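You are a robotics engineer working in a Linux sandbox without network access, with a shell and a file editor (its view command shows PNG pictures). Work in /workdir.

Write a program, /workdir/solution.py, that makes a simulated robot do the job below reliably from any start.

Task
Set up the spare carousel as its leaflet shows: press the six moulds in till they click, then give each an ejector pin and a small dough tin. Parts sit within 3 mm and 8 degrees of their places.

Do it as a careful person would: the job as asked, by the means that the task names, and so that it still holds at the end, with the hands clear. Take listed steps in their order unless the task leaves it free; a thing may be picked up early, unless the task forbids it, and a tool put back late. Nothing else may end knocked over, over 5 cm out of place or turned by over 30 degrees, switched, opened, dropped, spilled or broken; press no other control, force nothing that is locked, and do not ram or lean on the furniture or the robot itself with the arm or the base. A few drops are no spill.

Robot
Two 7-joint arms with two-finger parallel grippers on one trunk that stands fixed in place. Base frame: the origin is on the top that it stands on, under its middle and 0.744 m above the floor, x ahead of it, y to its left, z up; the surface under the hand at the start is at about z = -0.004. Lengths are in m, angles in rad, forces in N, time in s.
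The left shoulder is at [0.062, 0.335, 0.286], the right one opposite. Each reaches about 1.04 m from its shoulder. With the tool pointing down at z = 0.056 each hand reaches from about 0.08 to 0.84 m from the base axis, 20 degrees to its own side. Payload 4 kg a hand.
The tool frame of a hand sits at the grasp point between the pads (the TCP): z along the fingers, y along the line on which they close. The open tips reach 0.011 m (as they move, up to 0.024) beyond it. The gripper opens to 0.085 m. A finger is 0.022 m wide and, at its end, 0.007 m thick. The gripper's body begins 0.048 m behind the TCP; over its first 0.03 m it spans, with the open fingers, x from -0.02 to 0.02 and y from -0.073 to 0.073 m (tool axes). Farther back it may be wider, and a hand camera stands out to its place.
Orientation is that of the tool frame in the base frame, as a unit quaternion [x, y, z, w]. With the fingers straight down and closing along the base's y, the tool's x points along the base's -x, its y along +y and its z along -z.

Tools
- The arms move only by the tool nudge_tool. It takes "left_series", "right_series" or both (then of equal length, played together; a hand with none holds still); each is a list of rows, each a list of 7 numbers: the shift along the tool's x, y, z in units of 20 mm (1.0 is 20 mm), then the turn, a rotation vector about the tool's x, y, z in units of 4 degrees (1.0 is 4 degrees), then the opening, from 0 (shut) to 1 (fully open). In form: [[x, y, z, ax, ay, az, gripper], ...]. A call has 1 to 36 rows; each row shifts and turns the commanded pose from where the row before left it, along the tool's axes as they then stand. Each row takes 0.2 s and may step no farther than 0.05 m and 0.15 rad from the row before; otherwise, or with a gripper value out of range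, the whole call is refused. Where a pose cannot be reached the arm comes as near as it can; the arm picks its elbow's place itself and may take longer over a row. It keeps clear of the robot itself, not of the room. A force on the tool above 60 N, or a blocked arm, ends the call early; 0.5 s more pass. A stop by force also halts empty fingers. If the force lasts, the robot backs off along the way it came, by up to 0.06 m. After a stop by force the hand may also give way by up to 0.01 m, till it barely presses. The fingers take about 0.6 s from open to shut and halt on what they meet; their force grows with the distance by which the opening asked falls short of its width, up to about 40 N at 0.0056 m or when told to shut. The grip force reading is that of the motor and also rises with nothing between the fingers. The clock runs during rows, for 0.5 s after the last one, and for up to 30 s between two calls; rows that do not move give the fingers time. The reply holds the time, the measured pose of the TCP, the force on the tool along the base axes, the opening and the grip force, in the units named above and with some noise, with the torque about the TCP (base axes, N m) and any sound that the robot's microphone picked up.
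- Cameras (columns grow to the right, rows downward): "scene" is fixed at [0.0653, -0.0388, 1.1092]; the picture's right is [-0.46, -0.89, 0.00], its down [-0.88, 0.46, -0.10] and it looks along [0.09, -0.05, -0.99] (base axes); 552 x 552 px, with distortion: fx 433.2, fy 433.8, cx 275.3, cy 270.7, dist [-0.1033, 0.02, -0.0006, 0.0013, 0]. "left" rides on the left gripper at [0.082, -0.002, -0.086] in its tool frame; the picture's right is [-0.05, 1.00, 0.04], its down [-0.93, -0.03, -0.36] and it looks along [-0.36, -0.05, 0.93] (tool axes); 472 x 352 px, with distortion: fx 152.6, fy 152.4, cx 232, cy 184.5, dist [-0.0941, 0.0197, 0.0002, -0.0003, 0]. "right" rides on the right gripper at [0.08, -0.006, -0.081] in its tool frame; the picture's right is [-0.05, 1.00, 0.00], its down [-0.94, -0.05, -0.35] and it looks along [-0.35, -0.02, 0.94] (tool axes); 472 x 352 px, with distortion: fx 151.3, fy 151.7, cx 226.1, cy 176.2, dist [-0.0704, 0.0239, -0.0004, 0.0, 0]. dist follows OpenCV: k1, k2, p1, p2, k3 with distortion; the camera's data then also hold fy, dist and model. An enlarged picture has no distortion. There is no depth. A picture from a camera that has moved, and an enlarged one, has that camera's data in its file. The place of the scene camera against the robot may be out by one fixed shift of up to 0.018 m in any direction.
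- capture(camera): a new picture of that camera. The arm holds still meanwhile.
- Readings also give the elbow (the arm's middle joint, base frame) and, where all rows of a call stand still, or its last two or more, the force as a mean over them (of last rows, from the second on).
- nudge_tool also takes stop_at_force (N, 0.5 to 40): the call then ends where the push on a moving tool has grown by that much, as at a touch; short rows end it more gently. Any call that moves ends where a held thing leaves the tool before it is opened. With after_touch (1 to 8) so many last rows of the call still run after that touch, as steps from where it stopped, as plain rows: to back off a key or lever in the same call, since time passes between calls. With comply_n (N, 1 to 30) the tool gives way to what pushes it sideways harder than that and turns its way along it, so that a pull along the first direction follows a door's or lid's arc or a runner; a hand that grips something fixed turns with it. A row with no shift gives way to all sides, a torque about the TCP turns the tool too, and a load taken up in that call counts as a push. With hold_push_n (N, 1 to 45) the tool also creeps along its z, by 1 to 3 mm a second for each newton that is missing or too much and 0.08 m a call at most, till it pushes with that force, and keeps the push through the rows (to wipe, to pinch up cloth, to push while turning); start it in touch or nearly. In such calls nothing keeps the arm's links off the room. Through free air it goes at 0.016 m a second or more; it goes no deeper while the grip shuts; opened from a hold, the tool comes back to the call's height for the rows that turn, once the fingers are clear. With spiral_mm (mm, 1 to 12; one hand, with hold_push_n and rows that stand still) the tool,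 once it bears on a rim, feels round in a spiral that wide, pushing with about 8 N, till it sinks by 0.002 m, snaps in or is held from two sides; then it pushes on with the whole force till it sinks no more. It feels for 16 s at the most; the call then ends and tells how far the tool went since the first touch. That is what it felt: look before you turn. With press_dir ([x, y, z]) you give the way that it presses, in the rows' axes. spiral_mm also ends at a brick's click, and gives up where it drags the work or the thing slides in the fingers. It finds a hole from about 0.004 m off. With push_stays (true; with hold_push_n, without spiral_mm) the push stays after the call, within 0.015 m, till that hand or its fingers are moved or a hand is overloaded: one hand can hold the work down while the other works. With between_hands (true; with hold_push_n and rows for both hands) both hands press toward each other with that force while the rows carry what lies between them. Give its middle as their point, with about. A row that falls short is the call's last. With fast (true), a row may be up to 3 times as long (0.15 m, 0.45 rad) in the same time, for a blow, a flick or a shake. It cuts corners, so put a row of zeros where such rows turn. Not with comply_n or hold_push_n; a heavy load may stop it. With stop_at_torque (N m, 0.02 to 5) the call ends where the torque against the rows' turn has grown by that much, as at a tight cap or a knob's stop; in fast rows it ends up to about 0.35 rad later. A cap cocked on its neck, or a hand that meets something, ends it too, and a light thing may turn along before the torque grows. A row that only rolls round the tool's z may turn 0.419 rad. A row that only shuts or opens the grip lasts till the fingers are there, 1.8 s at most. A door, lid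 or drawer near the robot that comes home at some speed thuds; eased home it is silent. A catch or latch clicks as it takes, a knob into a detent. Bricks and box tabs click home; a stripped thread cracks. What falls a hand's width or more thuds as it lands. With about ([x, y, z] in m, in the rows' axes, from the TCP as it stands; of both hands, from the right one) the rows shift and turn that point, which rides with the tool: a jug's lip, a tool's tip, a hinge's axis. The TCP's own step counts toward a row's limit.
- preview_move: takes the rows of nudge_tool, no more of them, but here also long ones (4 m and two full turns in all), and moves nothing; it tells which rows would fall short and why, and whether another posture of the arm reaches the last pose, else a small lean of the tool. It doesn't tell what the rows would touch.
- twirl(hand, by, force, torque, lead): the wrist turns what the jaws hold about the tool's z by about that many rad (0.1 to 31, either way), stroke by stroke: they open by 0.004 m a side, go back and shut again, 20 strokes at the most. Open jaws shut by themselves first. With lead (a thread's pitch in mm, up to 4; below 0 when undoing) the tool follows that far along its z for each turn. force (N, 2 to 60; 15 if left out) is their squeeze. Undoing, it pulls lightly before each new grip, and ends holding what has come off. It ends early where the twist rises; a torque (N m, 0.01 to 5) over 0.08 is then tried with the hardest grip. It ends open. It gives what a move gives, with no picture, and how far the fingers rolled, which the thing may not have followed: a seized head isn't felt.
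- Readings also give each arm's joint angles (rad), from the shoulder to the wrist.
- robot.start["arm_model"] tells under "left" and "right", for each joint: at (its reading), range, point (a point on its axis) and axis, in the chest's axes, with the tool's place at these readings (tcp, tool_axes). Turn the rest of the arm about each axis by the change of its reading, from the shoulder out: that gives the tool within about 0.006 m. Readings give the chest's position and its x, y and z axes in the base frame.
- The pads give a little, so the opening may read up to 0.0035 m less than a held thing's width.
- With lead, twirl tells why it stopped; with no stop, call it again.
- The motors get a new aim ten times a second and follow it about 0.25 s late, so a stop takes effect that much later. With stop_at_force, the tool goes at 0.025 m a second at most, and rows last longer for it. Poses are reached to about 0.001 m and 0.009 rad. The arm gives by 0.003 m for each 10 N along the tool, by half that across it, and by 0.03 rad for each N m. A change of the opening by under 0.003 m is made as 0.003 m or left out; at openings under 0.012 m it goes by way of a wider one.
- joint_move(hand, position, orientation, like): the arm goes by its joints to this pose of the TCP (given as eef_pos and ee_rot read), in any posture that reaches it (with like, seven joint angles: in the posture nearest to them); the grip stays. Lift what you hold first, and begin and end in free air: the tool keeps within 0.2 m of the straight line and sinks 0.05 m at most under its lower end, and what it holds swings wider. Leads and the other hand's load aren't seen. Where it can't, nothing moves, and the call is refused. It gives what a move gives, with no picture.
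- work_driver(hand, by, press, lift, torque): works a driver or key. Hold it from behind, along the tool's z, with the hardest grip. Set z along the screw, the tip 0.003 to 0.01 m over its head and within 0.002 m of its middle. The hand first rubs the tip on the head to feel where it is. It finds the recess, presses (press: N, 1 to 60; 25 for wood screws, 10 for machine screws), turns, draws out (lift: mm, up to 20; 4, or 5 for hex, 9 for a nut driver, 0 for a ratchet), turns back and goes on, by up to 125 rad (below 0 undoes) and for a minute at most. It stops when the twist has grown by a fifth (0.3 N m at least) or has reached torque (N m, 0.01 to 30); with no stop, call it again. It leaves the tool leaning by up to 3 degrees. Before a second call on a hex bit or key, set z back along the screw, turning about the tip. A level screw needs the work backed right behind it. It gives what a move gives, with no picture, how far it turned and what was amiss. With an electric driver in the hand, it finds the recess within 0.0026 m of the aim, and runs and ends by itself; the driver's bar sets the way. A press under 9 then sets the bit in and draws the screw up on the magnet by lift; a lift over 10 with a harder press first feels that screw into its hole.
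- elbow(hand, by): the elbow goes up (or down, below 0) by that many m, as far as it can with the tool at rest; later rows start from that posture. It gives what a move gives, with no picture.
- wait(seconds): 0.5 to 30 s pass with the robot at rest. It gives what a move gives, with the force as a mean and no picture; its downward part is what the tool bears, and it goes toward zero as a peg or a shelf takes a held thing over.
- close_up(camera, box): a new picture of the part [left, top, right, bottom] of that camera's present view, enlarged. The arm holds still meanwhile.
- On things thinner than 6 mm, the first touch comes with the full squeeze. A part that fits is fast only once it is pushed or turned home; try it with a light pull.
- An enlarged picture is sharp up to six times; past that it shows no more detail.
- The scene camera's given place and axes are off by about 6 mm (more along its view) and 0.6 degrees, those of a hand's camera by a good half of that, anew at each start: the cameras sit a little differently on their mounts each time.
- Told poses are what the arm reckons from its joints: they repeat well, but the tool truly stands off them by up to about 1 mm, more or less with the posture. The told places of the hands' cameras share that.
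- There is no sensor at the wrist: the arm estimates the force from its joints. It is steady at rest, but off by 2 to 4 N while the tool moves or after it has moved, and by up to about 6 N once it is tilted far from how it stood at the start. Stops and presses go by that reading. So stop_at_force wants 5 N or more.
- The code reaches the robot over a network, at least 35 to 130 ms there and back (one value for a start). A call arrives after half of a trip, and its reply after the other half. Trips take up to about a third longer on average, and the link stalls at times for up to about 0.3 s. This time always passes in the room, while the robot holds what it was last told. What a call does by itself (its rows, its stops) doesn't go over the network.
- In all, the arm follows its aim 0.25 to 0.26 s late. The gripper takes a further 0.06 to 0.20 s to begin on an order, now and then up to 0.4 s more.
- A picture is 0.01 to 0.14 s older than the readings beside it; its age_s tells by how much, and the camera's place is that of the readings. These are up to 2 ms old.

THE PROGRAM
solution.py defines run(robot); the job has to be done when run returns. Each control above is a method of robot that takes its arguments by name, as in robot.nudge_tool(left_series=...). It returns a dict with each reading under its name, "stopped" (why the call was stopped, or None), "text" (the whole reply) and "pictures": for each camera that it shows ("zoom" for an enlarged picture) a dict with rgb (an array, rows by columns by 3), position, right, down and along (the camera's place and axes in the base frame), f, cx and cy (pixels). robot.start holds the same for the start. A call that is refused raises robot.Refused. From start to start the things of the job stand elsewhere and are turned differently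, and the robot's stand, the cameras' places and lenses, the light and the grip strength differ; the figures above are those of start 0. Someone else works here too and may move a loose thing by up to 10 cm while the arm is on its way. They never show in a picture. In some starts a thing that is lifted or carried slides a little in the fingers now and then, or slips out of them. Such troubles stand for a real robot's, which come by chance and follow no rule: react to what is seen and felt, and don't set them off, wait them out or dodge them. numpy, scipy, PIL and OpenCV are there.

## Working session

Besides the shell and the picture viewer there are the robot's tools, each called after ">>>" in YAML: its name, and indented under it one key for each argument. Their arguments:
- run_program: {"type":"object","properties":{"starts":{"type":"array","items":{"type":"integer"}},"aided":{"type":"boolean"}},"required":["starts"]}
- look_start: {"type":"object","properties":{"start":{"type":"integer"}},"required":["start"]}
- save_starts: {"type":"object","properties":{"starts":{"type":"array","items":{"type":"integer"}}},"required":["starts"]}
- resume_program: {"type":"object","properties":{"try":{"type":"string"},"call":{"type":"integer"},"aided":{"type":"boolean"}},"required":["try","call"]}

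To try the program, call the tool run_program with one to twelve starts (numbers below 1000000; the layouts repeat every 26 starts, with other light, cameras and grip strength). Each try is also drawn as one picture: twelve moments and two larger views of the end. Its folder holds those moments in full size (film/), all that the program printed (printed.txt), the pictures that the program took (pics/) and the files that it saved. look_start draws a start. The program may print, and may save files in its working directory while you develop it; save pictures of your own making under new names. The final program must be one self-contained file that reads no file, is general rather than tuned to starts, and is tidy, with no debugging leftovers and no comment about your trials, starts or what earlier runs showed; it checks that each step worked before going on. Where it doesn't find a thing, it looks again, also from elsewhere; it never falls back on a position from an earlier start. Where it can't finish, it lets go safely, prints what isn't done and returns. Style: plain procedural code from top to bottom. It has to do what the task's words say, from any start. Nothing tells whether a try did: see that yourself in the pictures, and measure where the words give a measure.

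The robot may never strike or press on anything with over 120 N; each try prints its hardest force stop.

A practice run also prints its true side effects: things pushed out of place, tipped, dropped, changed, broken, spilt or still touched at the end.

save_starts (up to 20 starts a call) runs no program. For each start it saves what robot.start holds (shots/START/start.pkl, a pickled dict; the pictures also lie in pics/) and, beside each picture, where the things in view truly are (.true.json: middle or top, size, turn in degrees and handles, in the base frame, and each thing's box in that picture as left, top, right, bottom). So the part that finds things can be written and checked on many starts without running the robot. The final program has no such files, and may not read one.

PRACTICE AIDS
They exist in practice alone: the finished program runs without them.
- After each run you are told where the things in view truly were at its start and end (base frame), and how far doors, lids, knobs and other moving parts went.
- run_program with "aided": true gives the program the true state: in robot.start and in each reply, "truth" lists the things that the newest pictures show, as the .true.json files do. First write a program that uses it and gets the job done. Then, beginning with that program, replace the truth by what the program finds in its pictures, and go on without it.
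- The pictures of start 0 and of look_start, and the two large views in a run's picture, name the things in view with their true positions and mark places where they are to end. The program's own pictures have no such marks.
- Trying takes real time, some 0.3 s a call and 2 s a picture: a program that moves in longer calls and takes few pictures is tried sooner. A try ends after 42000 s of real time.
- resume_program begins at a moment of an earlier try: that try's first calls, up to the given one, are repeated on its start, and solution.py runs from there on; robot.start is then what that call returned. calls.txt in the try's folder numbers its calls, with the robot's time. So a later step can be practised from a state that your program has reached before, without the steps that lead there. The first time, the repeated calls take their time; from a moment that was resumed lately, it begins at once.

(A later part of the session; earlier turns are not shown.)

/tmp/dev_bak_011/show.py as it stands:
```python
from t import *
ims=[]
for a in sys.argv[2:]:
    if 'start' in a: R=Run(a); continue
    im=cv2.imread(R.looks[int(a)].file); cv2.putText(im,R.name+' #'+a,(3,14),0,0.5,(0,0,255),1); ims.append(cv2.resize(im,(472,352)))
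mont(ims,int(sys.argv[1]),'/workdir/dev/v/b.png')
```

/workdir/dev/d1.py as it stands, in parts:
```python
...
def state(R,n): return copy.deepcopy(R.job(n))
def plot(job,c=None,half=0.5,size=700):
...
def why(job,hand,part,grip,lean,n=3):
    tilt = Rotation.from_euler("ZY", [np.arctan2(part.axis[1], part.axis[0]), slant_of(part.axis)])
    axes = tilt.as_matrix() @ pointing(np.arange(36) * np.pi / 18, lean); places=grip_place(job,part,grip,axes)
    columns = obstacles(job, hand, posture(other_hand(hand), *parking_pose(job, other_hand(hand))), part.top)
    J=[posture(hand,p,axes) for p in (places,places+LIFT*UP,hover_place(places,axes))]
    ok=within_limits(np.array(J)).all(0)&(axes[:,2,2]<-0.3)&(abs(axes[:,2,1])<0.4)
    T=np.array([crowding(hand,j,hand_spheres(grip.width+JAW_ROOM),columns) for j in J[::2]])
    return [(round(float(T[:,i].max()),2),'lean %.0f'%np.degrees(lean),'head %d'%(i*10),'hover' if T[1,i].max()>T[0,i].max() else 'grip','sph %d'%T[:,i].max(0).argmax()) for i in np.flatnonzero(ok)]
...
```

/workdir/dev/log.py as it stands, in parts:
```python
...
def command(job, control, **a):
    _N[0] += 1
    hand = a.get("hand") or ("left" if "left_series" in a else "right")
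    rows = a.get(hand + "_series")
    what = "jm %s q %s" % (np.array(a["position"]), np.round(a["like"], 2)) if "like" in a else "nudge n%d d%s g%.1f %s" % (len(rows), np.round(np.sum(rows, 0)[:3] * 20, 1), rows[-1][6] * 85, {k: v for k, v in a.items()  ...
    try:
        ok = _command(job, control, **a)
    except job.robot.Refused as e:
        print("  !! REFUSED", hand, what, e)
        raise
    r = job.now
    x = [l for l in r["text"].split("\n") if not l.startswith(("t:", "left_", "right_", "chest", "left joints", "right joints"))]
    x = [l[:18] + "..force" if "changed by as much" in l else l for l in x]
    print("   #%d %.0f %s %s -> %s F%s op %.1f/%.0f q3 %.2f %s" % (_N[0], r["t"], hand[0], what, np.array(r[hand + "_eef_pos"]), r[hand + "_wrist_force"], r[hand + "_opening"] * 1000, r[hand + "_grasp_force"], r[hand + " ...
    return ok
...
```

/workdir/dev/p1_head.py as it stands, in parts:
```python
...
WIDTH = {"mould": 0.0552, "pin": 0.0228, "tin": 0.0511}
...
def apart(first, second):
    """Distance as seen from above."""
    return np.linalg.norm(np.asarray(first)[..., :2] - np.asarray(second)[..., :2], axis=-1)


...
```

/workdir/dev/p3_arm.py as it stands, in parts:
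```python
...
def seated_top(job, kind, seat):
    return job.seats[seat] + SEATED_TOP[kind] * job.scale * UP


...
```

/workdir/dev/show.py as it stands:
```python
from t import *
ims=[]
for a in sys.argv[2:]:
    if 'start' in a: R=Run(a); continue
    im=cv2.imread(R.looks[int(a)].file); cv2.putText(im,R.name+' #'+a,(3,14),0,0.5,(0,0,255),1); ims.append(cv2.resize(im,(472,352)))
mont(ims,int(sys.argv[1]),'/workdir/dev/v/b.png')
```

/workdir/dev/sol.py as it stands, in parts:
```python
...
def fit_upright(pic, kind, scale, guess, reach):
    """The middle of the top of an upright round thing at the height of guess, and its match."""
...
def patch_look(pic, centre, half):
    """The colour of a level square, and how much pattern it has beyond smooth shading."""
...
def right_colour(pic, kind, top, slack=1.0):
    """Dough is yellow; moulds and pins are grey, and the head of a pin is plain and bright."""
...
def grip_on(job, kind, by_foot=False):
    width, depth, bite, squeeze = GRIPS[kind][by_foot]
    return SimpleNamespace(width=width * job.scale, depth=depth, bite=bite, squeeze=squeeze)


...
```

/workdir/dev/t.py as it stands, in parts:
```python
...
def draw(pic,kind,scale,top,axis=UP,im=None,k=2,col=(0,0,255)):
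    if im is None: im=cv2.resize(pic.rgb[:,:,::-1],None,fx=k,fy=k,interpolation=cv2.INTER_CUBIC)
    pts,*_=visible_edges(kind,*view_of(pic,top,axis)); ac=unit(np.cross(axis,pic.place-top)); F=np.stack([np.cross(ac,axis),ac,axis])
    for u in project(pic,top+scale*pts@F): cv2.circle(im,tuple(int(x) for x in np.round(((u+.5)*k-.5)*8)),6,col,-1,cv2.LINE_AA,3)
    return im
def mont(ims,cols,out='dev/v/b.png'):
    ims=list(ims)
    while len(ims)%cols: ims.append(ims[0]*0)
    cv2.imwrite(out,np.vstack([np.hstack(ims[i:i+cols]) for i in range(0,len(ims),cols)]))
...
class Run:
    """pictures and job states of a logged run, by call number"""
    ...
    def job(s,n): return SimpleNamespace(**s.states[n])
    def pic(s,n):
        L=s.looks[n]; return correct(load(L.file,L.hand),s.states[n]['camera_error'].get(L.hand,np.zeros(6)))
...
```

```bash
cd /workdir; python3 dev/ev2.py 021 | cut -c1-260
```

```text
== 021_start26
  #229 mould R 362,-12,28 s2 t-12 l-12 c0: gone TF S#235
  #295 pin L 252,-11,32 s5 t-0 l-0 c0: SLIP#306 TF S#306 (0.45 224,10,8 z0.25)
  #313 pin L 224,9,7 z0.25 s1 t36 l-39 c2: NOT SEATED #333 pin [-1.1 -1.1  0. ] 0.26 PF S#333
  #377 pin L 47,-110,32 s4 t-0 l-0 c0: SLIP#387 TF S#387 (0.49 35,-132,9 z0.28)
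  #394 pin L 35,-131,8 z0.28 sN t6 l80 c1: rest 558,429 t10 z0.33 S#411 (0.57 555,437,8 z0.26)
  #418 pin L 555,437,8 z0.26 s1 t36 l-39 c1: PF rest 552,386 t40 z0.19 S#456 (0.56 546,376,7 z0.26)
  #463 pin L 545,375,8 z0.26 s1 t53 l-22 c2: PF rest 552,387 t50 z0.33 S#501 (0.52 441,437,54 z0.85)
  #671 tin R 186,-466,16 s3 t-22 l-22 c0: END #692
== 021_start28
  #360 tin R 335,-857,13 s2 t-0 l-0 c0: gone TF S#367
  #393 tin R 322,-930,13 s1 t-0 l-0 c0: SLIP#403 TRAVEL FAILED #403 right [ 0.3734 -0.5     0.1235] PF S#403
  #485 tin NONE:  S#485
  #492 tin R 386,-931,13 s5 t-0 l-0 c0: END #514
== 021_start30
  #172 mould R 105,125,30 s3 t-0 l-0 c0: gone TF S#178
  #263 mould L 506,269,30 s0 t-0 l-0 c0: SLIP#272 TF S#272 (0.59 598,209,-2 z-0.99)
  #279 mould NONE:  S#279 (0.26 -6,16,2 z0.57)
  #292 mould NONE:  S#292 (0.27 544,84,-5 z-0.05)
  #303 mould NONE:  S#303 (0.21 478,515,21 z0.36)
  #310 mould NONE:  S#310 (0.28 -4,-19,-22 z0.13)
  #317 mould NONE:  S#317 (0.23 217,152,19 z-0.02)
  #324 mould NONE:  S#324 (0.16 225,436,-12 z-0.99)
  #331 mould NONE:  S#331 TRAVEL FAILED #339 left [0.6197 0.1771 0.24  ] (0.23 758,77,30 z0.06)
  #339 mould NONE:  S#339 TRAVEL FAILED #342 left [0.6357 0.4021 0.24  ] #344 l jm ['stops so far: 1, the hardest at 66 N', 'stopped (left hand): the force on the tool passed its limit at 66 N (the readi TRAVEL FAILED #344 left [0.638 0.381 0.24 ] #345 l jm ['
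  #346 mould NONE:  S#346 #347 l jm ['stops so far: 1, the hardest at 66 N'] #348 l jm ['stops so far: 1, the hardest at 66 N'] #350 l jm ['stops so far: 1, the hardest at 66 N'] #352 l jm ['stops so far: 1, the hardest at 66 N'] (0.20 314,-248,-8 z0.41)
  #353 mould NONE:  S#353 #354 l jm ['stops so far: 1, the hardest at 66 N'] #355 l jm ['stops so far: 1, the hardest at 66 N'] #356 l jm ['stops so far: 1, the hardest at 66 N'] #358 l jm ['stops so far: 1, the hardest at 66 N'] #360 l jm ['stops so far: 1, t
  #361 mould NONE:  S#361 #362 l jm ['stops so far: 1, the hardest at 66 N'] #363 l jm ['stops so far: 1, the hardest at 66 N'] #365 l jm ['stops so far: 1, the hardest at 66 N'] #367 l jm ['stops so far: 1, the hardest at 66 N'] (0.20 480,-110,6 z0.17)
  #368 mould NONE:  S#368 #369 l jm ['stops so far: 1, the hardest at 66 N'] #370 l jm ['stops so far: 1, the hardest at 66 N'] #371 l jm ['stops so far: 1, the hardest at 66 N'] #372 l jm ['stops so far: 1, the hardest at 66 N'] #374 l jm ['stops so far: 1, t
  #378 mould NONE:  S#378 #379 l jm ['stops so far: 1, the hardest at 66 N'] #380 l jm ['stops so far: 1, the hardest at 66 N'] #381 l jm ['stops so far: 1, the hardest at 66 N']   !! REFUSED left jm [ 0.1034 -0.2484  0.24  ] q [1.5  0.7  0.   1.06 0.   1.38 1
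  #390 mould NONE:  S#390 #391 l jm ['stops so far: 1, the hardest at 66 N'] #392 l jm ['stops so far: 1, the hardest at 66 N'] #393 l jm ['stops so far: 1, the hardest at 66 N'] #395 l jm ['stops so far: 1, the hardest at 66 N'] #397 l jm ['stops so far: 1, t
  #398 mould NONE:  S#398 #399 l jm ['stops so far: 1, the hardest at 66 N'] #400 l jm ['stops so far: 1, the hardest at 66 N'] #401 l jm ['stops so far: 1, the hardest at 66 N'] #403 l jm ['stops so far: 1, the hardest at 66 N'] #405 l jm ['stops so far: 1, t
  #406 mould NONE:  S#406 #407 l jm ['stops so far: 1, the hardest at 66 N'] #408 l jm ['stops so far: 1, the hardest at 66 N'] #409 l jm ['stops so far: 1, the hardest at 66 N'] #410 r jm ['stops so far: 1, the hardest at 66 N'] #411 r jm ['stops so far: 1, t
  #417 mould NONE:  S#417 #418 r jm ['stops so far: 1, the hardest at 66 N'] #420 r jm ['stops so far: 1, the hardest at 66 N'] #421 r jm ['stops so far: 1, the hardest at 66 N'] #423 r jm ['stops so far: 1, the hardest at 66 N'] #424 r jm ['stops so far: 1, t
  #425 mould NONE:  S#425 #426 r jm ['stops so far: 1, the hardest at 66 N'] #427 r jm ['stops so far: 1, the hardest at 66 N'] #429 r jm ['stops so far: 1, the hardest at 66 N'] #431 r jm ['stops so far: 1, the hardest at 66 N'] (0.34 159,-577,-30 z-0.22)
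  #432 mould NONE:  S#432 #433 r jm ['stops so far: 1, the hardest at 66 N'] #435 r jm ['stops so far: 1, the hardest at 66 N'] #437 r jm ['stops so far: 1, the hardest at 66 N'] (0.37 417,-544,-14 z0.27)
  #438 mould NONE:  S#438 #439 r jm ['stops so far: 1, the hardest at 66 N'] #441 r jm ['stops so far: 1, the hardest at 66 N'] #443 r jm ['stops so far: 1, the hardest at 66 N'] (0.35 659,-511,0 z0.34)
  #444 mould NONE:  S#444 #445 r jm ['stops so far: 1, the hardest at 66 N'] #447 r jm ['stops so far: 1, the hardest at 66 N'] #449 r jm ['stops so far: 1, the hardest at 66 N'] (0.34 634,-513,-21 z-0.10)
  #450 mould NONE:  S#450 #451 r jm ['stops so far: 1, the hardest at 66 N'] #453 r jm ['stops so far: 1, the hardest at 66 N'] #455 r jm ['stops so far: 1, the hardest at 66 N'] (0.28 328,-740,-28 z-0.01)
  #456 mould NONE:  S#456 #457 r jm ['stops so far: 1, the hardest at 66 N'] #459 r jm ['stops so far: 1, the hardest at 66 N'] #461 r jm ['stops so far: 1, the hardest at 66 N'] (0.30 667,-738,-17 z0.32)
  #462 mould NONE:  STAGE FAILED mould
  #462 pin R 223,53,34 s1 t-0 l-0 c0: #463 r nudge ['stops so far: 1, the hardest at 66 N'] #464 r jm ['stops so far: 1, the hardest at 66 N'] #465 r jm ['stops so far: 1, the hardest at 66 N'] #467 r nudge ['stops so far: 1, the hardest at 66 N'] #468 r nudge
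  #482 pin R 439,66,34 s2 t-0 l-0 c0: #483 r jm ['stops so far: 1, the hardest at 66 N'] gone #485 r nudge ['stops so far: 1, the hardest at 66 N'] TF S#485 #486 r jm ['stops so far: 1, the hardest at 66 N'] #487 r nudge ['stops so far: 1, the hardest at 66 N'
  #492 pin L 426,59,9 z0.25 sN t14 l90 c2: #493 r jm ['stops so far: 1, the hardest at 66 N'] #494 r jm ['stops so far: 1, the hardest at 66 N'] #495 r jm ['stops so far: 1, the hardest at 66 N'] #496 l nudge ['stops so far: 1, the hardest at 66 N'] #497 l jm 
  #506 pin L 425,61,9 z0.24 sN t-4 l-80 c3: #507 l jm ['stops so far: 1, the hardest at 66 N'] #509 l nudge ['stops so far: 1, the hardest at 66 N'] #510 l nudge ['stops so far: 1, the hardest at 66 N'] #512 l nudge ['stops so far: 1, the hardest at 66 N'] #51
  #515 pin L 426,61,9 z0.23 sN t13 l90 c4: #516 l jm ['stops so far: 1, the hardest at 66 N'] #518 l nudge ['stops so far: 1, the hardest at 66 N'] #519 l nudge ['stops so far: 1, the hardest at 66 N'] #521 l nudge ['stops so far: 1, the hardest at 66 N'] #522
  #524 pin L 426,61,9 z0.25 sN t-5 l-80 c5: #525 l jm ['stops so far: 1, the hardest at 66 N'] #527 l nudge ['stops so far: 1, the hardest at 66 N'] #528 l nudge ['stops so far: 1, the hardest at 66 N'] #530 l nudge ['stops so far: 1, the hardest at 66 N'] #53
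  #533 pin R 426,61,9 z0.22 sN t3 l80 c4: #534 l jm ['stops so far: 1, the hardest at 66 N'] #535 l jm ['stops so far: 1, the hardest at 66 N'] #536 l jm ['stops so far: 1, the hardest at 66 N'] #537 r nudge ['stops so far: 1, the hardest at 66 N'] #538 r jm [
  #548 pin R 425,62,9 z0.25 sN t-5 l-80 c6: #549 r jm ['stops so far: 1, the hardest at 66 N'] #551 r nudge ['stops so far: 1, the hardest at 66 N'] #552 r nudge ['stops so far: 1, the hardest at 66 N'] #554 r nudge ['stops so far: 1, the hardest at 66 N'] #55
  #557 pin R 426,60,9 z0.22 sN t3 l80 c6: #558 r jm ['stops so far: 1, the hardest at 66 N'] #560 r nudge ['stops so far: 1, the hardest at 66 N'] #561 r nudge ['stops so far: 1, the hardest at 66 N'] #563 r nudge ['stops so far: 1, the hardest at 66 N'] #564 
  #566 pin R 475,77,34 s2 t-0 l-0 c0: #567 r jm ['stops so far: 1, the hardest at 66 N'] gone #569 r nudge ['stops so far: 1, the hardest at 66 N'] TF S#569 #570 r jm ['stops so far: 1, the hardest at 66 N'] #571 r nudge ['stops so far: 1, the hardest at 66 N'
  #576 pin R 402,100,9 z0.25 s2 t43 l-32 c2: #577 r nudge ['stops so far: 1, the hardest at 66 N'] #578 r jm ['stops so far: 1, the hardest at 66 N'] #580 r nudge ['stops so far: 1, the hardest at 66 N'] #581 r nudge ['stops so far: 1, the hardest at 66 N'] #5
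  #596 pin R 97,-116,34 s4 t-12 l-12 c0: #597 r jm ['stops so far: 1, the hardest at 66 N'] #599 r nudge ['stops so far: 1, the hardest at 66 N'] #600 r nudge ['stops so far: 1, the hardest at 66 N'] #602 r nudge ['stops so far: 1, the hardest at 66 N'] #603 r
  #614 pin R 201,-170,34 s5 t-12 l-12 c0: #615 r jm ['stops so far: 1, the hardest at 66 N'] #617 r nudge ['stops so far: 1, the hardest at 66 N'] #618 r nudge ['stops so far: 1, the hardest at 66 N'] #620 r nudge ['stops so far: 1, the hardest at 66 N'] #621 
  #632 pin R 120,0,34 s3 t-12 l-12 c0: #633 r jm ['stops so far: 1, the hardest at 66 N'] #635 r nudge ['stops so far: 1, the hardest at 66 N'] #636 r nudge ['stops so far: 1, the hardest at 66 N'] #638 r nudge ['stops so far: 1, the hardest at 66 N'] #639 r n
  #650 tin R 361,-328,17 s3 t-0 l-0 c0: #651 r nudge ['stops so far: 1, the hardest at 66 N'] #652 r jm ['stops so far: 1, the hardest at 66 N'] #654 r nudge ['stops so far: 1, the hardest at 66 N'] #655 r nudge ['stops so far: 1, the hardest at 66 N'] #657 r 
  #669 tin R 427,-305,17 s1 t-0 l-0 c0: #670 r jm ['stops so far: 1, the hardest at 66 N'] #672 r nudge ['stops so far: 1, the hardest at 66 N'] #673 r nudge ['stops so far: 1, the hardest at 66 N'] #675 r nudge ['stops so far: 1, the hardest at 66 N'] #676 r 
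  #687 tin R 396,-235,17 s2 t-0 l-0 c0: #688 r jm ['stops so far: 1, the hardest at 66 N'] #690 r nudge ['stops so far: 1, the hardest at 66 N'] #691 r nudge ['stops so far: 1, the hardest at 66 N'] #693 r nudge ['stops so far: 1, the hardest at 66 N'] #694 r 
  #706 tin R 311,-287,17 s4 t-12 l-12 c0: #707 r jm ['stops so far: 1, the hardest at 66 N'] #709 r nudge ['stops so far: 1, the hardest at 66 N'] #710 r nudge ['stops so far: 1, the hardest at 66 N'] #712 r nudge ['stops so far: 1, the hardest at 66 N'] #713 
  #724 tin R 294,-406,17 s5 t-12 l-12 c0: #725 r jm ['stops so far: 1, the hardest at 66 N'] #726 r jm ['stops so far: 1, the hardest at 66 N'] #728 r nudge ['stops so far: 1, the hardest at 66 N'] #729 r nudge ['stops so far: 1, the hardest at 66 N'] #731 r n
== 021_start31
  #337 pin L 117,-15,32 s1 t-12 l-12 c0: PF S#347 SLIP#348 (0.24 262,-14,21 z-0.22)
  #381 pin NONE:  S#381 (0.21 328,3,24 z0.37)
  #388 pin NONE:  S#388 (0.54 364,99,5 z0.25)
  #394 pin L 364,99,6 z0.25 s1 t30 l-45 c2: NOT SEATED #419 pin [0.  0.1 0. ] 0.26 PF S#419
  #528 tin R 300,-428,15 s3 t-12 l-12 c0: SLIP#538 TF S#538
  #545 tin R 298,-435,15 s3 t-12 l-12 c0: END #568
== 021_start32
  #153 mould R 414,132,28 s5 t-0 l-0 c0: gone TF S#159
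  #519 tin R 210,-460,15 s2 t-12 l-12 c0: END #543
== 021_start37
  #481 tin L 176,-354,12 s1 t-12 l-12 c0: END #510
== 021_start40
  #348 pin R 217,309,31 s4 t-0 l-0 c0: gone TF S#360 (0.53 215,404,9 z0.86)
  #369 pin R 183,257,5 z0.25 s4 t36 l-39 c2: NOT SEATED #393 pin [ 0.2 -0.3  0. ] 0.25 PF S#393
  #514 tin R 269,-209,14 s4 t-12 l-12 c0: END #535
== 021_start59 FISH #128 [ 0.4894 -0.3275  0.0336] rest 144,97 t-30 z0.25 S#149 (0.52 191,104,13 z1.00)
  #317 pin L 122,99,2 z0.27 s1 t-29 l45 c1: SLIP#327 TF S#327 (0.47 190,104,13 z1.00)
  #339 pin R 123,110,1 z0.23 s4 t45 l-32 c2: NOT SEATED #360 pin [-0.1 -0.3  0. ] 0.30 PF S#360
  #446 pin L 206,-383,26 s4 t22 l22 c0: gone TF S#452 (0.50 191,-314,-2 z0.96)
  #463 pin L 191,-313,-9 z-1.00 sN t-40 l140 c0: rest 402,-21 t50 z-0.02 S#480 (0.52 410,84,7 z0.94)
  #487 pin L 422,6,2 z0.26 s5 t43 l-32 c2: SLIP#497 TF S#497 (0.55 410,85,8 z0.94)
  #504 pin L 445,45,-7 z-0.98 sN t-28 l140 c0: rest 401,-22 t60 z-0.06 S#519 (0.50 411,85,8 z1.00)
  #647 tin R 522,-609,10 s3 t-0 l-0 c0: END #667
```

```bash
cd /workdir && sed -i 's/"left joints", "right joints"))\]/"left joints", "right joints", "stops so far"))]/' dev/log.py && sed -i "s/'stops so far: 1, the hardest at 66 N'\(, \)\?//; s/ \[\]$//" runs/021_start30/printed.txt && python3 dev/ev2.py 021 30 | grep -v "NONE:  S#[0-9]* ([-0-9., z]*)$" | cut -c1-330; grep -n -A12 "SEARCH #339" runs/021_start30/printed.txt | cut -c1-330
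```

```text
== 021_start30
  #172 mould R 105,125,30 s3 t-0 l-0 c0: gone TF S#178
  #263 mould L 506,269,30 s0 t-0 l-0 c0: SLIP#272 TF S#272 (0.59 598,209,-2 z-0.99)
  #331 mould NONE:  S#331 TRAVEL FAILED #339 left [0.6197 0.1771 0.24  ] (0.23 758,77,30 z0.06)
  #339 mould NONE:  S#339 TRAVEL FAILED #342 left [0.6357 0.4021 0.24  ] #344 l jm ['stopped (left hand): the force on the tool passed its limit at 66 N (the readings are from after the stop); the comman TRAVEL FAILED #344 left [0.638 0.381 0.24 ] TRAVEL FAILED #346 left [0.6394 0.3599 0.24  ]
  #378 mould NONE:  S#378   !! REFUSED left jm [ 0.1034 -0.2484  0.24  ] q [1.5  0.7  0.   1.06 0.   1.38 1.64] it found no way there; n TRAVEL FAILED #382 left [ 0.1034 -0.2484  0.24  ]   !! REFUSED left jm [ 0.0779 -0.2059  0.34  ] q [ 1.54  0.56  0.    1.   -0.    1.59  0.  ] it found no way t   !! REFUSED left jm [ 0.0895 -0
  #462 mould NONE:  STAGE FAILED mould
  #482 pin R 439,66,34 s2 t-0 l-0 c0: gone TF S#485 (0.45 427,59,6 z0.25)
  #492 pin L 426,59,9 z0.25 sN t14 l90 c2: TF
  #506 pin L 425,61,9 z0.24 sN t-4 l-80 c3: TF
  #515 pin L 426,61,9 z0.23 sN t13 l90 c4: TF
  #524 pin L 426,61,9 z0.25 sN t-5 l-80 c5: TF
  #533 pin R 426,61,9 z0.22 sN t3 l80 c4: TF
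  #548 pin R 425,62,9 z0.25 sN t-5 l-80 c6: TF
  #557 pin R 426,60,9 z0.22 sN t3 l80 c6: TF
  #566 pin R 475,77,34 s2 t-0 l-0 c0: gone TF S#569 (0.37 403,100,10 z0.25)
  #724 tin R 294,-406,17 s5 t-12 l-12 c0: Not done: 1 of the six seats lack their mould. Not done: 1 of the six seats lack their pin. Not done: 1 of the six seats lack their tin. END #746
383:SEARCH #339 mould [0.74 0.39 0.  ]
384-   #340 884 l jm [0.5077 0.2093 0.2952] q [ 0.26  0.34  0.    1.48 -0.    1.26 -1.63] -> [0.5076 0.2096 0.2951] F[2.4, -0.3, -2.4] op 84.8/0 q3 0.00 
385-   #341 894 l jm [0.5166 0.3872 0.27  ] q [-0.12  0.39  0.    1.49  0.    1.26  1.64] -> [0.5168 0.3874 0.2701] F[1.9, 0.4, -1.9] op 84.8/0 q3 -0.04 
386-   #342 896 l jm [0.6357 0.4021 0.24  ] q [-0.12  0.7   0.    1.06  0.    1.38  1.64] -> [0.6126 0.3992 0.2481] F[-36.1, -4.8, 13.2] op 82.7/0 q3 -0.04 
387-TRAVEL FAILED #342 left [0.6357 0.4021 0.24  ]
388-   #343 897 l jm [0.5777 0.3967 0.3471] q [-0.13  0.5   0.    1.07 -0.    1.55  1.63] -> [0.5775 0.397  0.3465] F[1.4, 1.1, -0.5] op 84.8/0 q3 -0.05 
389-   #344 902 l jm [0.638 0.381 0.24 ] q [-0.09  0.7   0.    1.06  0.    1.38  0.  ] -> [0.6061 0.3499 0.281 ] F[-0.3, -1.6, -7.0] op 84.8/0 q3 -0.00 ['stopped (left hand): the force on the tool passed its limit at 66 N (the readings are from after the stop); the commanded pose is now the measured one']
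390-TRAVEL FAILED #344 left [0.638 0.381 0.24 ]
391-   #345 903 l jm [0.5731 0.3492 0.3814] q [0.03 0.39 0.   1.14 0.11 1.48 0.17] -> [0.573  0.3493 0.3815] F[1.8, 0.0, -2.4] op 84.8/0 q3 -0.01
392-   #346 909 l jm [0.6394 0.3599 0.24  ] q [-0.05  0.7   0.    1.06 -0.    1.38 -1.64] -> [0.6218 0.348  0.2517] F[-37.3, -14.4, 19.3] op 83.2/0 q3 0.02
393-TRAVEL FAILED #346 left [0.6394 0.3599 0.24  ]
394-FOUND #346 mould 
395-PLAN #346 mould [0, 1, 1, 1, 1, 1] NONE mould  | pin 475,77(0.63) 97,-116(0.67) 201,-170(0.68) 120,0(0.73) 223,53(0.55) 438,66(0.61) | tin 396,-233(0.74) 427,-304(0.69) 244,-293(0.59) 311,-288(0.67) 363,-328(0.76) 296,-405(0.74) 0.0s
```

```bash
cd /workdir/dev && cat > /tmp/a.py <<'E'
import sys; sys.path.insert(0,'/workdir/dev')
from d1 import *
R=Run('021_start30'); job=state(R,279)
p=min(job.loose,key=lambda p:apart(p.top,(0.598,0.209))); print(p)
print('wall',job.clutter[-1], np.linalg.norm(job.clutter[-1][:2])-50)
for hand in job.camera_error:
    print(hand,sorted(sum([why(job,hand,p,grip_on(job,'mould',True),l) for l in np.radians(np.arange(-180,180,10))],[]))[:5])
a=plot(job,c=np.array([0.4,0.2,0]),size=704)
ns=[n for n in R.looks if 272<n<=279]; print(ns)
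b=np.vstack([cv2.imread(R.looks[n].file) for n in ns[1:3]])
cv2.imwrite('/workdir/dev/v/b.png',np.hstack([a,cv2.resize(b,(472,704))]))
E
python3 /tmp/a.py
```

```text
namespace(kind='pin', top=array([0.4747, 0.0752, 0.0347]), axis=array([0., 0., 1.]), share=np.float64(0.6985549457371175))
wall [50.2419  6.8376 50.      2.    ] 0.7049999999999983
right [(0.19, 'lean 0', 'head 170', 'grip', 'sph 15'), (0.21, 'lean 0', 'head 160', 'grip', 'sph 6'), (0.23, 'lean 0', 'head 180', 'grip', 'sph 15'), (0.25, 'lean 0', 'head 190', 'grip', 'sph 15'), (0.26, 'lean -10', 'head 170', 'grip', 'sph 16')]
left [(0.19, 'lean 0', 'head 210', 'grip', 'sph 15'), (0.23, 'lean 0', 'head 180', 'grip', 'sph 15'), (0.24, 'lean 0', 'head 200', 'grip', 'sph 15'), (0.25, 'lean 0', 'head 190', 'grip', 'sph 15'), (0.26, 'lean -10', 'head 170', 'grip', 'sph 16')]
[275, 277, 279]
```

View /workdir/dev/v/b.png

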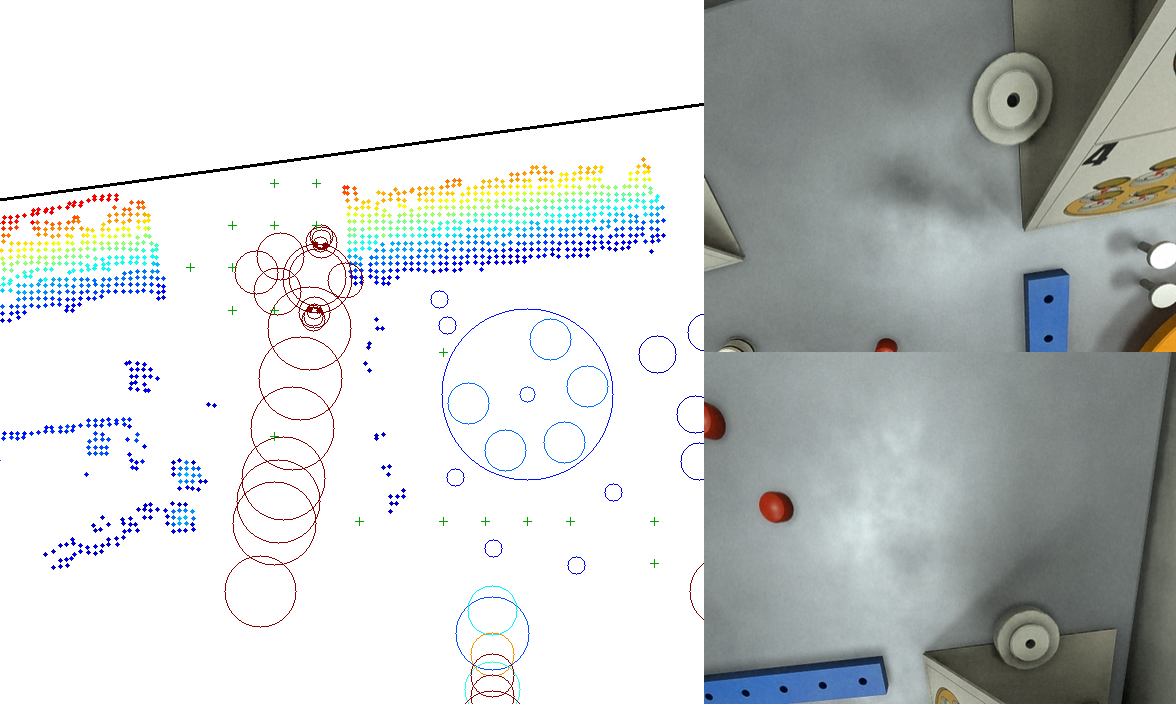

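```bash
cd /workdir && sed -n '/^PLAN #506/,/^PLAN #524/p' runs/021_start30/printed.txt | cut -c1-190; echo; sed -n '/^PLAN #418/,/^SEARCH #456/p' runs/021_start26/printed.txt | cut -c1-190 | tail -38; cd dev; python3 show.py 2 021_start30 508 511 021_start26 $(grep -B1 "^AIM held" ../runs/021_start26/printed.txt | grep -o "#4[2-4][0-9]" | tr -d '#' | head -2)
```

```text
PLAN #506 pin [0, 2, 1, 1, 1, 1] left [0.4258 0.0615 0.0093] [-0.81 -0.53  0.24] seat None tilt -4 lean -80 cost 3.03 3.4s
   #507 1806 l jm [0.4175 0.0703 0.1262] q [ 0.56  0.49  0.    1.87 -0.15  0.72 -1.05] -> [0.4176 0.0703 0.1263] F[0.8, 0.1, -1.5] op 32.5/0 q3 0.01
   #508 look
  AGAIN d [ 1.0439 -0.2465  0.    ] [-0.83 -0.5   0.23] 0.47
   #509 1808 l nudge n5 d[ 9.2  5.8 47.5] g32.6  -> [0.4276 0.0649 0.0787] F[0.1, -1.2, -1.1] op 32.5/0 q3 -0.01
   #510 1810 l nudge n5 d[ 2.1 -1.1 17.4] g32.6 {'stop_at_force': 6} -> [0.4291 0.0645 0.0613] F[-0.2, -0.4, -0.9] op 32.5/0 q3 -0.01
   #511 look
  AGAIN d [ 0.0382 -0.0735  0.    ] [-0.83 -0.5   0.23] 0.38
   #512 1811 l nudge n2 d[ 0.8 -2.2 16.9] g32.6  -> [0.4298 0.0643 0.0436] F[0.2, -1.4, -0.1] op 32.5/0 q3 -0.02
   #513 1813 l nudge n5 d[ 0.4 -2.8 17.2] g32.6 {'stop_at_force': 6} -> [0.4295 0.065  0.0338] F[0.6, -1.8, 0.7] op 32.5/0 q3 -0.03 ['stopped in row 5 (..force']
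   #514 1814 l nudge n2 d[-0.3 -0.9  7.6] g32.6 {'stop_at_force': 6} -> [0.4295 0.0648 0.0338] F[0.9, -1.6, 0.0] op 32.5/0 q3 -0.03 ['stopped in row 2 (..force']
   #515 1816 l nudge n6 d[ -6.1   9.5 -86.7] g32.6  -> [0.4281 0.0645 0.1216] F[-0.3, -0.3, -2.1] op 32.5/0 q3 0.01
TAKE FAILED #515 mould  | pin 475,77(0.63) 97,-116(0.60) 120,0(0.43) 201,-170(0.65) 426,61(0.38 ax[-0.83 -0.5   0.23]) | tin 311,-287(0.75) 427,-305(0.76) 396,-234(0.80) 243,-295(0.56) 361,-
PLAN #515 pin [0, 2, 1, 1, 1, 1] left [0.4268 0.0612 0.0093] [-0.83 -0.5   0.23] seat None tilt 13 lean 90 cost 3.90 3.2s
   #516 1829 l jm [0.4618 0.0823 0.1206] q [ 0.43  0.67  0.    1.57 -0.22  1.05  2.29] -> [0.4616 0.0822 0.1206] F[0.1, -1.3, -0.9] op 32.5/0 q3 -0.06
   #517 look
  AGAIN d [-0.9732 -0.3327  0.    ] [-0.82 -0.51  0.24] 0.51
   #518 1831 l nudge n6 d[24.8  0.4 48.7] g32.6  -> [0.4311 0.0647 0.0785] F[2.0, -2.4, -1.2] op 32.5/0 q3 -0.08
   #519 1833 l nudge n5 d[-4.  -0.6 17.2] g32.6 {'stop_at_force': 6} -> [0.4316 0.0638 0.0608] F[0.7, -2.4, -0.5] op 32.5/0 q3 -0.06
   #520 look
  AGAIN d [0.1335 0.4191 0.    ] [-0.83 -0.5   0.25] 0.33
   #521 1834 l nudge n2 d[-4.2  0.7 16.5] g32.6  -> [0.4318 0.065  0.0444] F[1.1, -1.8, -1.2] op 32.5/0 q3 -0.07
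   #522 1836 l nudge n5 d[-3.7 -0.2 18.2] g32.6 {'stop_at_force': 6} -> [0.4319 0.0647 0.0322] F[-0.2, -0.9, -0.9] op 32.5/0 q3 -0.08 ['stopped in row 5 (..force']
   #523 1837 l nudge n2 d[-1.1  0.1  6.3] g32.6 {'stop_at_force': 6} -> [0.4318 0.0644 0.0322] F[-0.2, -1.0, -1.5] op 32.5/0 q3 -0.08 ['stopped in row 2 (..force']
   #524 1839 l nudge n6 d[ 20.3   0.1 -86.3] g32.6  -> [0.4307 0.0651 0.1217] F[0.2, -0.1, -1.2] op 32.5/0 q3 -0.09
TAKE FAILED #524 mould  | pin 475,77(0.63) 97,-116(0.60) 120,0(0.43) 201,-170(0.65) 426,61(0.33 ax[-0.83 -0.5   0.25]) | tin 311,-287(0.75) 427,-305(0.76) 396,-234(0.80) 243,-295(0.56) 361,-
PLAN #524 pin [0, 2, 1, 1, 1, 1] left [0.426  0.0613 0.0093] [-0.83 -0.5   0.25] seat None tilt -5 lean -80 cost 5.49 3.1s

   #428 863 l nudge n7 d[ 54.2   0.1 -74.2] g14.8  -> [0.5586 0.4456 0.1141] F[0.5, 1.8, 0.4] op 22.3/41 q3 -0.02 
   #429 869 l jm [0.5454 0.1068 0.1235] q [ 0.12  0.92 -0.01  1.23 -0.56  1.38  0.76] -> [0.5453 0.1063 0.124 ] F[-2.7, -0.1, -0.5] op 22.3/42 q3 0.01 
   #430 875 l jm [ 0.3339 -0.1537  0.1358] q [ 0.7   0.82  0.    1.42 -0.74  1.16 -1.  ] -> [ 0.3339 -0.1538  0.1358] F[1.3, 1.1, -2.0] op 22.3/42 q3 0.02 
   #431 look
AIM held d [-0.1025  0.3579 -0.0907] axis [-0.6299 -0.0022 -0.7767] [-0.6299  0.0021 -0.7767] share 0.47
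AIM target [-0.05 -0.1   0.  ]
   #432 876 l nudge n1 d[ 1.7 -0.4 -1.4] g14.8  -> [ 0.3353 -0.1515  0.1356] F[-0.2, -0.3, 0.2] op 22.3/41 q3 0.02 
   #433 878 l nudge n4 d[18.   0.5 22.9] g14.8  -> [ 0.3353 -0.1521  0.1065] F[-0.3, -1.5, 0.2] op 22.3/42 q3 0.01 
   #434 879 l nudge n8 d[ 9.2  0.1 11.2] g14.8 {'stop_at_force': 5} -> [ 0.3356 -0.1523  0.1039] F[-0.1, 0.1, 1.0] op 22.3/42 q3 0.01 ['stopped in row 4 (..force']
   #435 880 l nudge n6 d[ 7.5 -0.3  9.3] g14.8 {'stop_at_force': 5} -> [ 0.3356 -0.1523  0.1039] F[-0.2, -0.2, 1.0] op 22.3/42 q3 0.00 ['stopped in row 3 (..force']
   #436 882 l nudge n4 d[-41.2  -0.1 -50.3] g14.8  -> [ 0.3352 -0.1523  0.1689] F[-0.9, -0.2, -2.7] op 22.3/42 q3 0.02 
   #437 883 l jm [ 0.3339 -0.1537  0.1358] q [ 0.7   0.82  0.    1.42 -0.74  1.16 -1.  ] -> [ 0.3337 -0.1538  0.1353] F[-0.3, 0.5, -1.6] op 22.3/42 q3 0.01 
   #438 look
AIM held d [ 0.0699 -0.024   0.1814] axis [-0.6299  0.0021 -0.7767] [-0.6338  0.0116 -0.7734] share 0.47
AIM target [ 0.2  -0.05  0.  ]
   #439 884 l nudge n1 d[ 1.7 -0.  -2. ] g14.8  -> [ 0.3362 -0.152   0.1365] F[-1.1, -0.8, 0.2] op 22.3/42 q3 0.01 
   #440 886 l nudge n4 d[18.4 -0.3 23.5] g14.8  -> [ 0.3353 -0.152   0.1066] F[-0.4, 1.3, -0.8] op 22.3/42 q3 -0.00 
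   #441 887 l nudge n8 d[ 9.4  0.4 11.3] g14.8 {'stop_at_force': 5} -> [ 0.335  -0.1521  0.1041] F[-1.6, 0.5, 0.3] op 22.3/42 q3 -0.00 ['stopped in row 4 (..force']
   #442 889 l nudge n7 d[8.  0.5 9.1] g14.8 {'stop_at_force': 5} -> [ 0.3351 -0.152   0.1041] F[-2.1, 0.8, -0.1] op 22.3/41 q3 -0.00 ['stopped in row 4 (..force']
   #443 890 l nudge n4 d[-40.9  -0.2 -50.5] g14.8  -> [ 0.335  -0.1519  0.1686] F[-1.7, 0.3, -2.0] op 22.3/42 q3 0.01 
   #444 891 l jm [ 0.3339 -0.1537  0.1358] q [ 0.7   0.82  0.    1.42 -0.74  1.16 -1.  ] -> [ 0.3344 -0.1539  0.1364] F[-1.2, 0.0, -2.0] op 22.3/42 q3 -0.01 
   #445 look
AIM held d [ 0.2093 -0.2201  0.1905] axis [-0.6338  0.0116 -0.7734] [-0.6299  0.0016 -0.7767] share 0.49
AIM target [-0.05  0.2   0.  ]
   #446 893 l nudge n1 d[ 2.  -0.5 -0.9] g14.8  -> [ 0.3352 -0.1518  0.1353] F[-0.4, 0.0, 0.0] op 22.3/42 q3 -0.00 
   #447 894 l nudge n4 d[18.   0.7 21.9] g14.8  -> [ 0.3361 -0.1521  0.1061] F[-1.2, 0.2, -1.5] op 22.3/42 q3 -0.01 
   #448 896 l nudge n8 d[ 8.6 -0.2 11.2] g14.8 {'stop_at_force': 5} -> [ 0.3363 -0.1524  0.1043] F[-0.1, 0.4, 1.0] op 22.3/42 q3 -0.02 ['stopped in row 5 (..force']
   #449 897 l nudge n7 d[ 7.5 -0.6  9.8] g14.8 {'stop_at_force': 5} -> [ 0.3363 -0.1525  0.1043] F[-0.5, 0.3, 0.1] op 22.3/42 q3 -0.02 ['stopped in row 4 (..force']
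   #450 898 l nudge n4 d[-40.9   0.3 -50.5] g14.8  -> [ 0.3362 -0.1529  0.169 ] F[-0.9, 0.8, -1.8] op 22.3/42 q3 -0.00 
PUT FAILED #450
REST #450 [0.5522 0.3861 0.0213] tilt 40 axis [-0.    0.98  0.19]
   #451 905 l jm [0.5302 0.0931 0.1393] q [ 0.11  0.82 -0.    1.41 -0.68  1.25  0.66] -> [0.5298 0.0931 0.1393] F[-2.2, -0.9, 0.7] op 22.3/42 q3 -0.02 
   #452 911 l jm [0.5522 0.3861 0.1133] q [-0.48  0.86  0.    1.44 -0.64  1.28  2.38] -> [0.5527 0.3861 0.1136] F[-3.3, 0.4, -0.2] op 22.3/42 q3 -0.02 
   #453 917 l nudge n24 d[-60.7  -0.4  72.1] g14.8 {'stop_at_force': 5} -> [0.5527 0.3855 0.0217] F[-1.2, 0.7, 1.7] op 22.3/41 q3 -0.04 ['stopped in row 24 ..force']
   #454 918 l nudge n1 d[-2.   0.   1.5] g14.8 {'stop_at_force': 5} -> [0.5527 0.3857 0.0216] F[-1.4, -0.7, 5.1] op 22.3/42 q3 -0.04 
   #455 920 l nudge n2 d[0. 0. 0.] g40.8  -> [0.5525 0.3858 0.0215] F[-2.6, 0.0, 1.3] op 41.3/0 q3 -0.04 
   #456 921 l nudge n5 d[ 59.5   0.4 -70.2] g40.8  -> [0.5522 0.3867 0.1118] F[-1.7, 1.2, 0.7] op 41.3/0 q3 -0.04 
SEARCH #456 pin [0.5522 0.3867 0.1118]
```

View /workdir/dev/v/b.png

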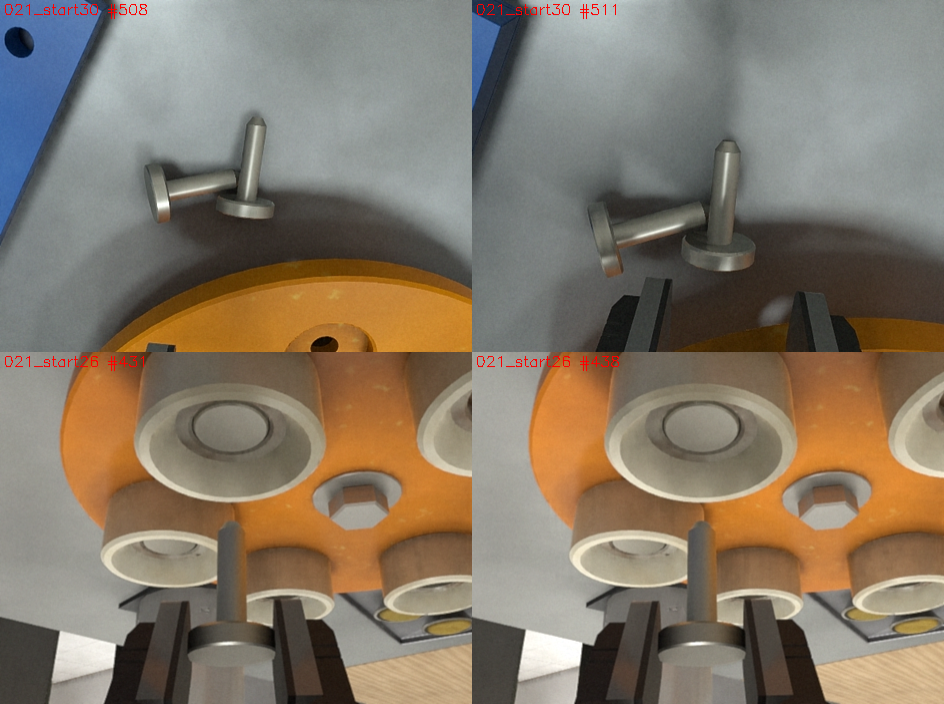

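```bash
cd /workdir && sed -n '/^NOT SEATED #333/,$p' runs/021_start26/printed.txt | grep -E "^(PLAN|FOUND|SEATED|NOT|  TUMB|SEARCH)" | cut -c1-200 | head -26; cat > /tmp/a.py <<'E'
import sys; sys.path.insert(0,'/workdir/dev')
from d1 import *
R=Run('021_start26'); ims=[]
for n in [n for n in R.looks if 333<=n<=341]:
    job=state(R,n); pic=R.pic(n); top=seated_top(job,'pin',1)
    t,s=fit_upright(pic,'pin',job.scale,top,0.002); print(n,(t-top)*1000,s,right_colour(pic,'pin',t,1.8),patch_look(pic,t,0.24*WIDTH['pin']))
    ims.append(draw(pic,'pin',job.scale,t,k=1))
mont(ims,2,'/workdir/dev/v/b.png')
E
python3 /tmp/a.py
```

```text
NOT SEATED #333 pin [-1.1 -1.1  0. ] 0.26
SEARCH #333 pin [ 0.3767 -0.1168  0.1581]
FOUND #340 pin 463,314(0.44) 47,-110(0.62) 503,149(0.43) 147,-95(0.56) 72,90(0.42) 471,-160(0.61) 326,-159(0.81)
PLAN #340 pin [1, 1, 1, 1, 1, 1] left [ 0.1472 -0.0953  0.0324]  seat 2 tilt -0 lean -0 cost 0.00 2.0s
SEATED pin [-0.15  0.55  0.  ] 0.63
PLAN #359 pin [1, 1, 2, 1, 1, 1] left [ 0.4716 -0.16    0.0324]  seat 5 tilt -0 lean -0 cost 0.00 3.4s
SEATED pin [-0.55  0.    0.  ] 0.66
PLAN #377 pin [1, 1, 2, 1, 1, 2] left [ 0.0476 -0.1106  0.0324]  seat 4 tilt -0 lean -0 cost 0.01 1.8s
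SEARCH #387 pin [ 0.0487 -0.1099  0.1236]
  TUMBLED 121.6s 0.49 [  35. -132.    9.] [-0.51 -0.81  0.28] 0.48 [  35. -132.    8.] [-0.51 -0.81  0.28]
FOUND #394 pin 463,314(0.44) 503,149(0.43) 72,90(0.42) 326,-159(0.81) 35,-131(0.49 ax[-0.51 -0.81  0.28])
PLAN #394 pin [1, 1, 2, 1, 1, 2] left [ 0.0352 -0.1318  0.0088] [-0.51 -0.81  0.28] seat None tilt 6 lean 80 cost 0.54 2.3s
SEARCH #411 pin [0.5576 0.4296 0.1158]
  TUMBLED 112.7s 0.57 [555. 437.   8.] [0.38 0.89 0.26] 0.57 [555. 437.   8.] [0.38 0.89 0.26]
FOUND #418 pin 463,314(0.44) 503,149(0.43) 72,90(0.42) 326,-159(0.81) 555,437(0.57 ax[0.38 0.89 0.26])
PLAN #418 pin [1, 1, 2, 1, 1, 2] left [0.555  0.4374 0.008 ] [0.38 0.89 0.26] seat 1 tilt 36 lean -39 cost 1.33 0.7s
SEARCH #456 pin [0.5522 0.3867 0.1118]
  TUMBLED 92.2s 0.56 [546. 376.   7.] [-0.14  0.96  0.26] 0.51 [441. 437.  55.] [ 0.28 -0.23  0.93]
FOUND #463 pin 463,314(0.44) 503,149(0.43) 72,90(0.42) 326,-159(0.81) 545,375(0.56 ax[-0.14  0.96  0.26])
PLAN #463 pin [1, 1, 2, 1, 1, 2] left [0.5456 0.3759 0.008 ] [-0.14  0.96  0.26] seat 1 tilt 53 lean -22 cost 2.25 1.6s
SEARCH #501 pin [0.5517 0.3875 0.1133]
  TUMBLED 67.7s 0.52 [441. 437.  54.] [ 0.52 -0.06  0.85] 0.51 [553. 377.   9.] [0.   0.97 0.26]
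FOUND #508 pin 463,314(0.44) 503,149(0.43) 72,90(0.42) 326,-159(0.81) 552,377(0.51 ax[0.   0.97 0.26])
PLAN #508 pin [1, 1, 2, 1, 1, 2] left [0.5526 0.3772 0.0082] [0.   0.97 0.26] seat 0 tilt 53 lean -22 cost 1.51 1.0s
SEATED pin [-0.55 -0.1   0.  ] 0.44
PLAN #529 pin [2, 1, 2, 1, 1, 2] left [0.5039 0.1493 0.0324]  seat 4 tilt -0 lean -0 cost 0.00 1.5s
333 [-1.1 -1.1  0. ] 0.26193005760144733 True (array([148., 143., 128.], dtype=float32), np.float64(0.009268743770759223))
336 [0.2317 0.2993 0.    ] 0.8130422912077331 True (array([149., 145., 133.], dtype=float32), np.float64(0.010106313729415227))
338 [-0.0603  0.3874  0.    ] 0.7397321901208136 True (array([168., 163., 149.], dtype=float32), np.float64(0.00734674779167379))
340 [-0.2178  0.1063  0.    ] 0.6069243970892585 True (array([174., 169., 157.], dtype=float32), np.float64(0.006131529424364972))
```

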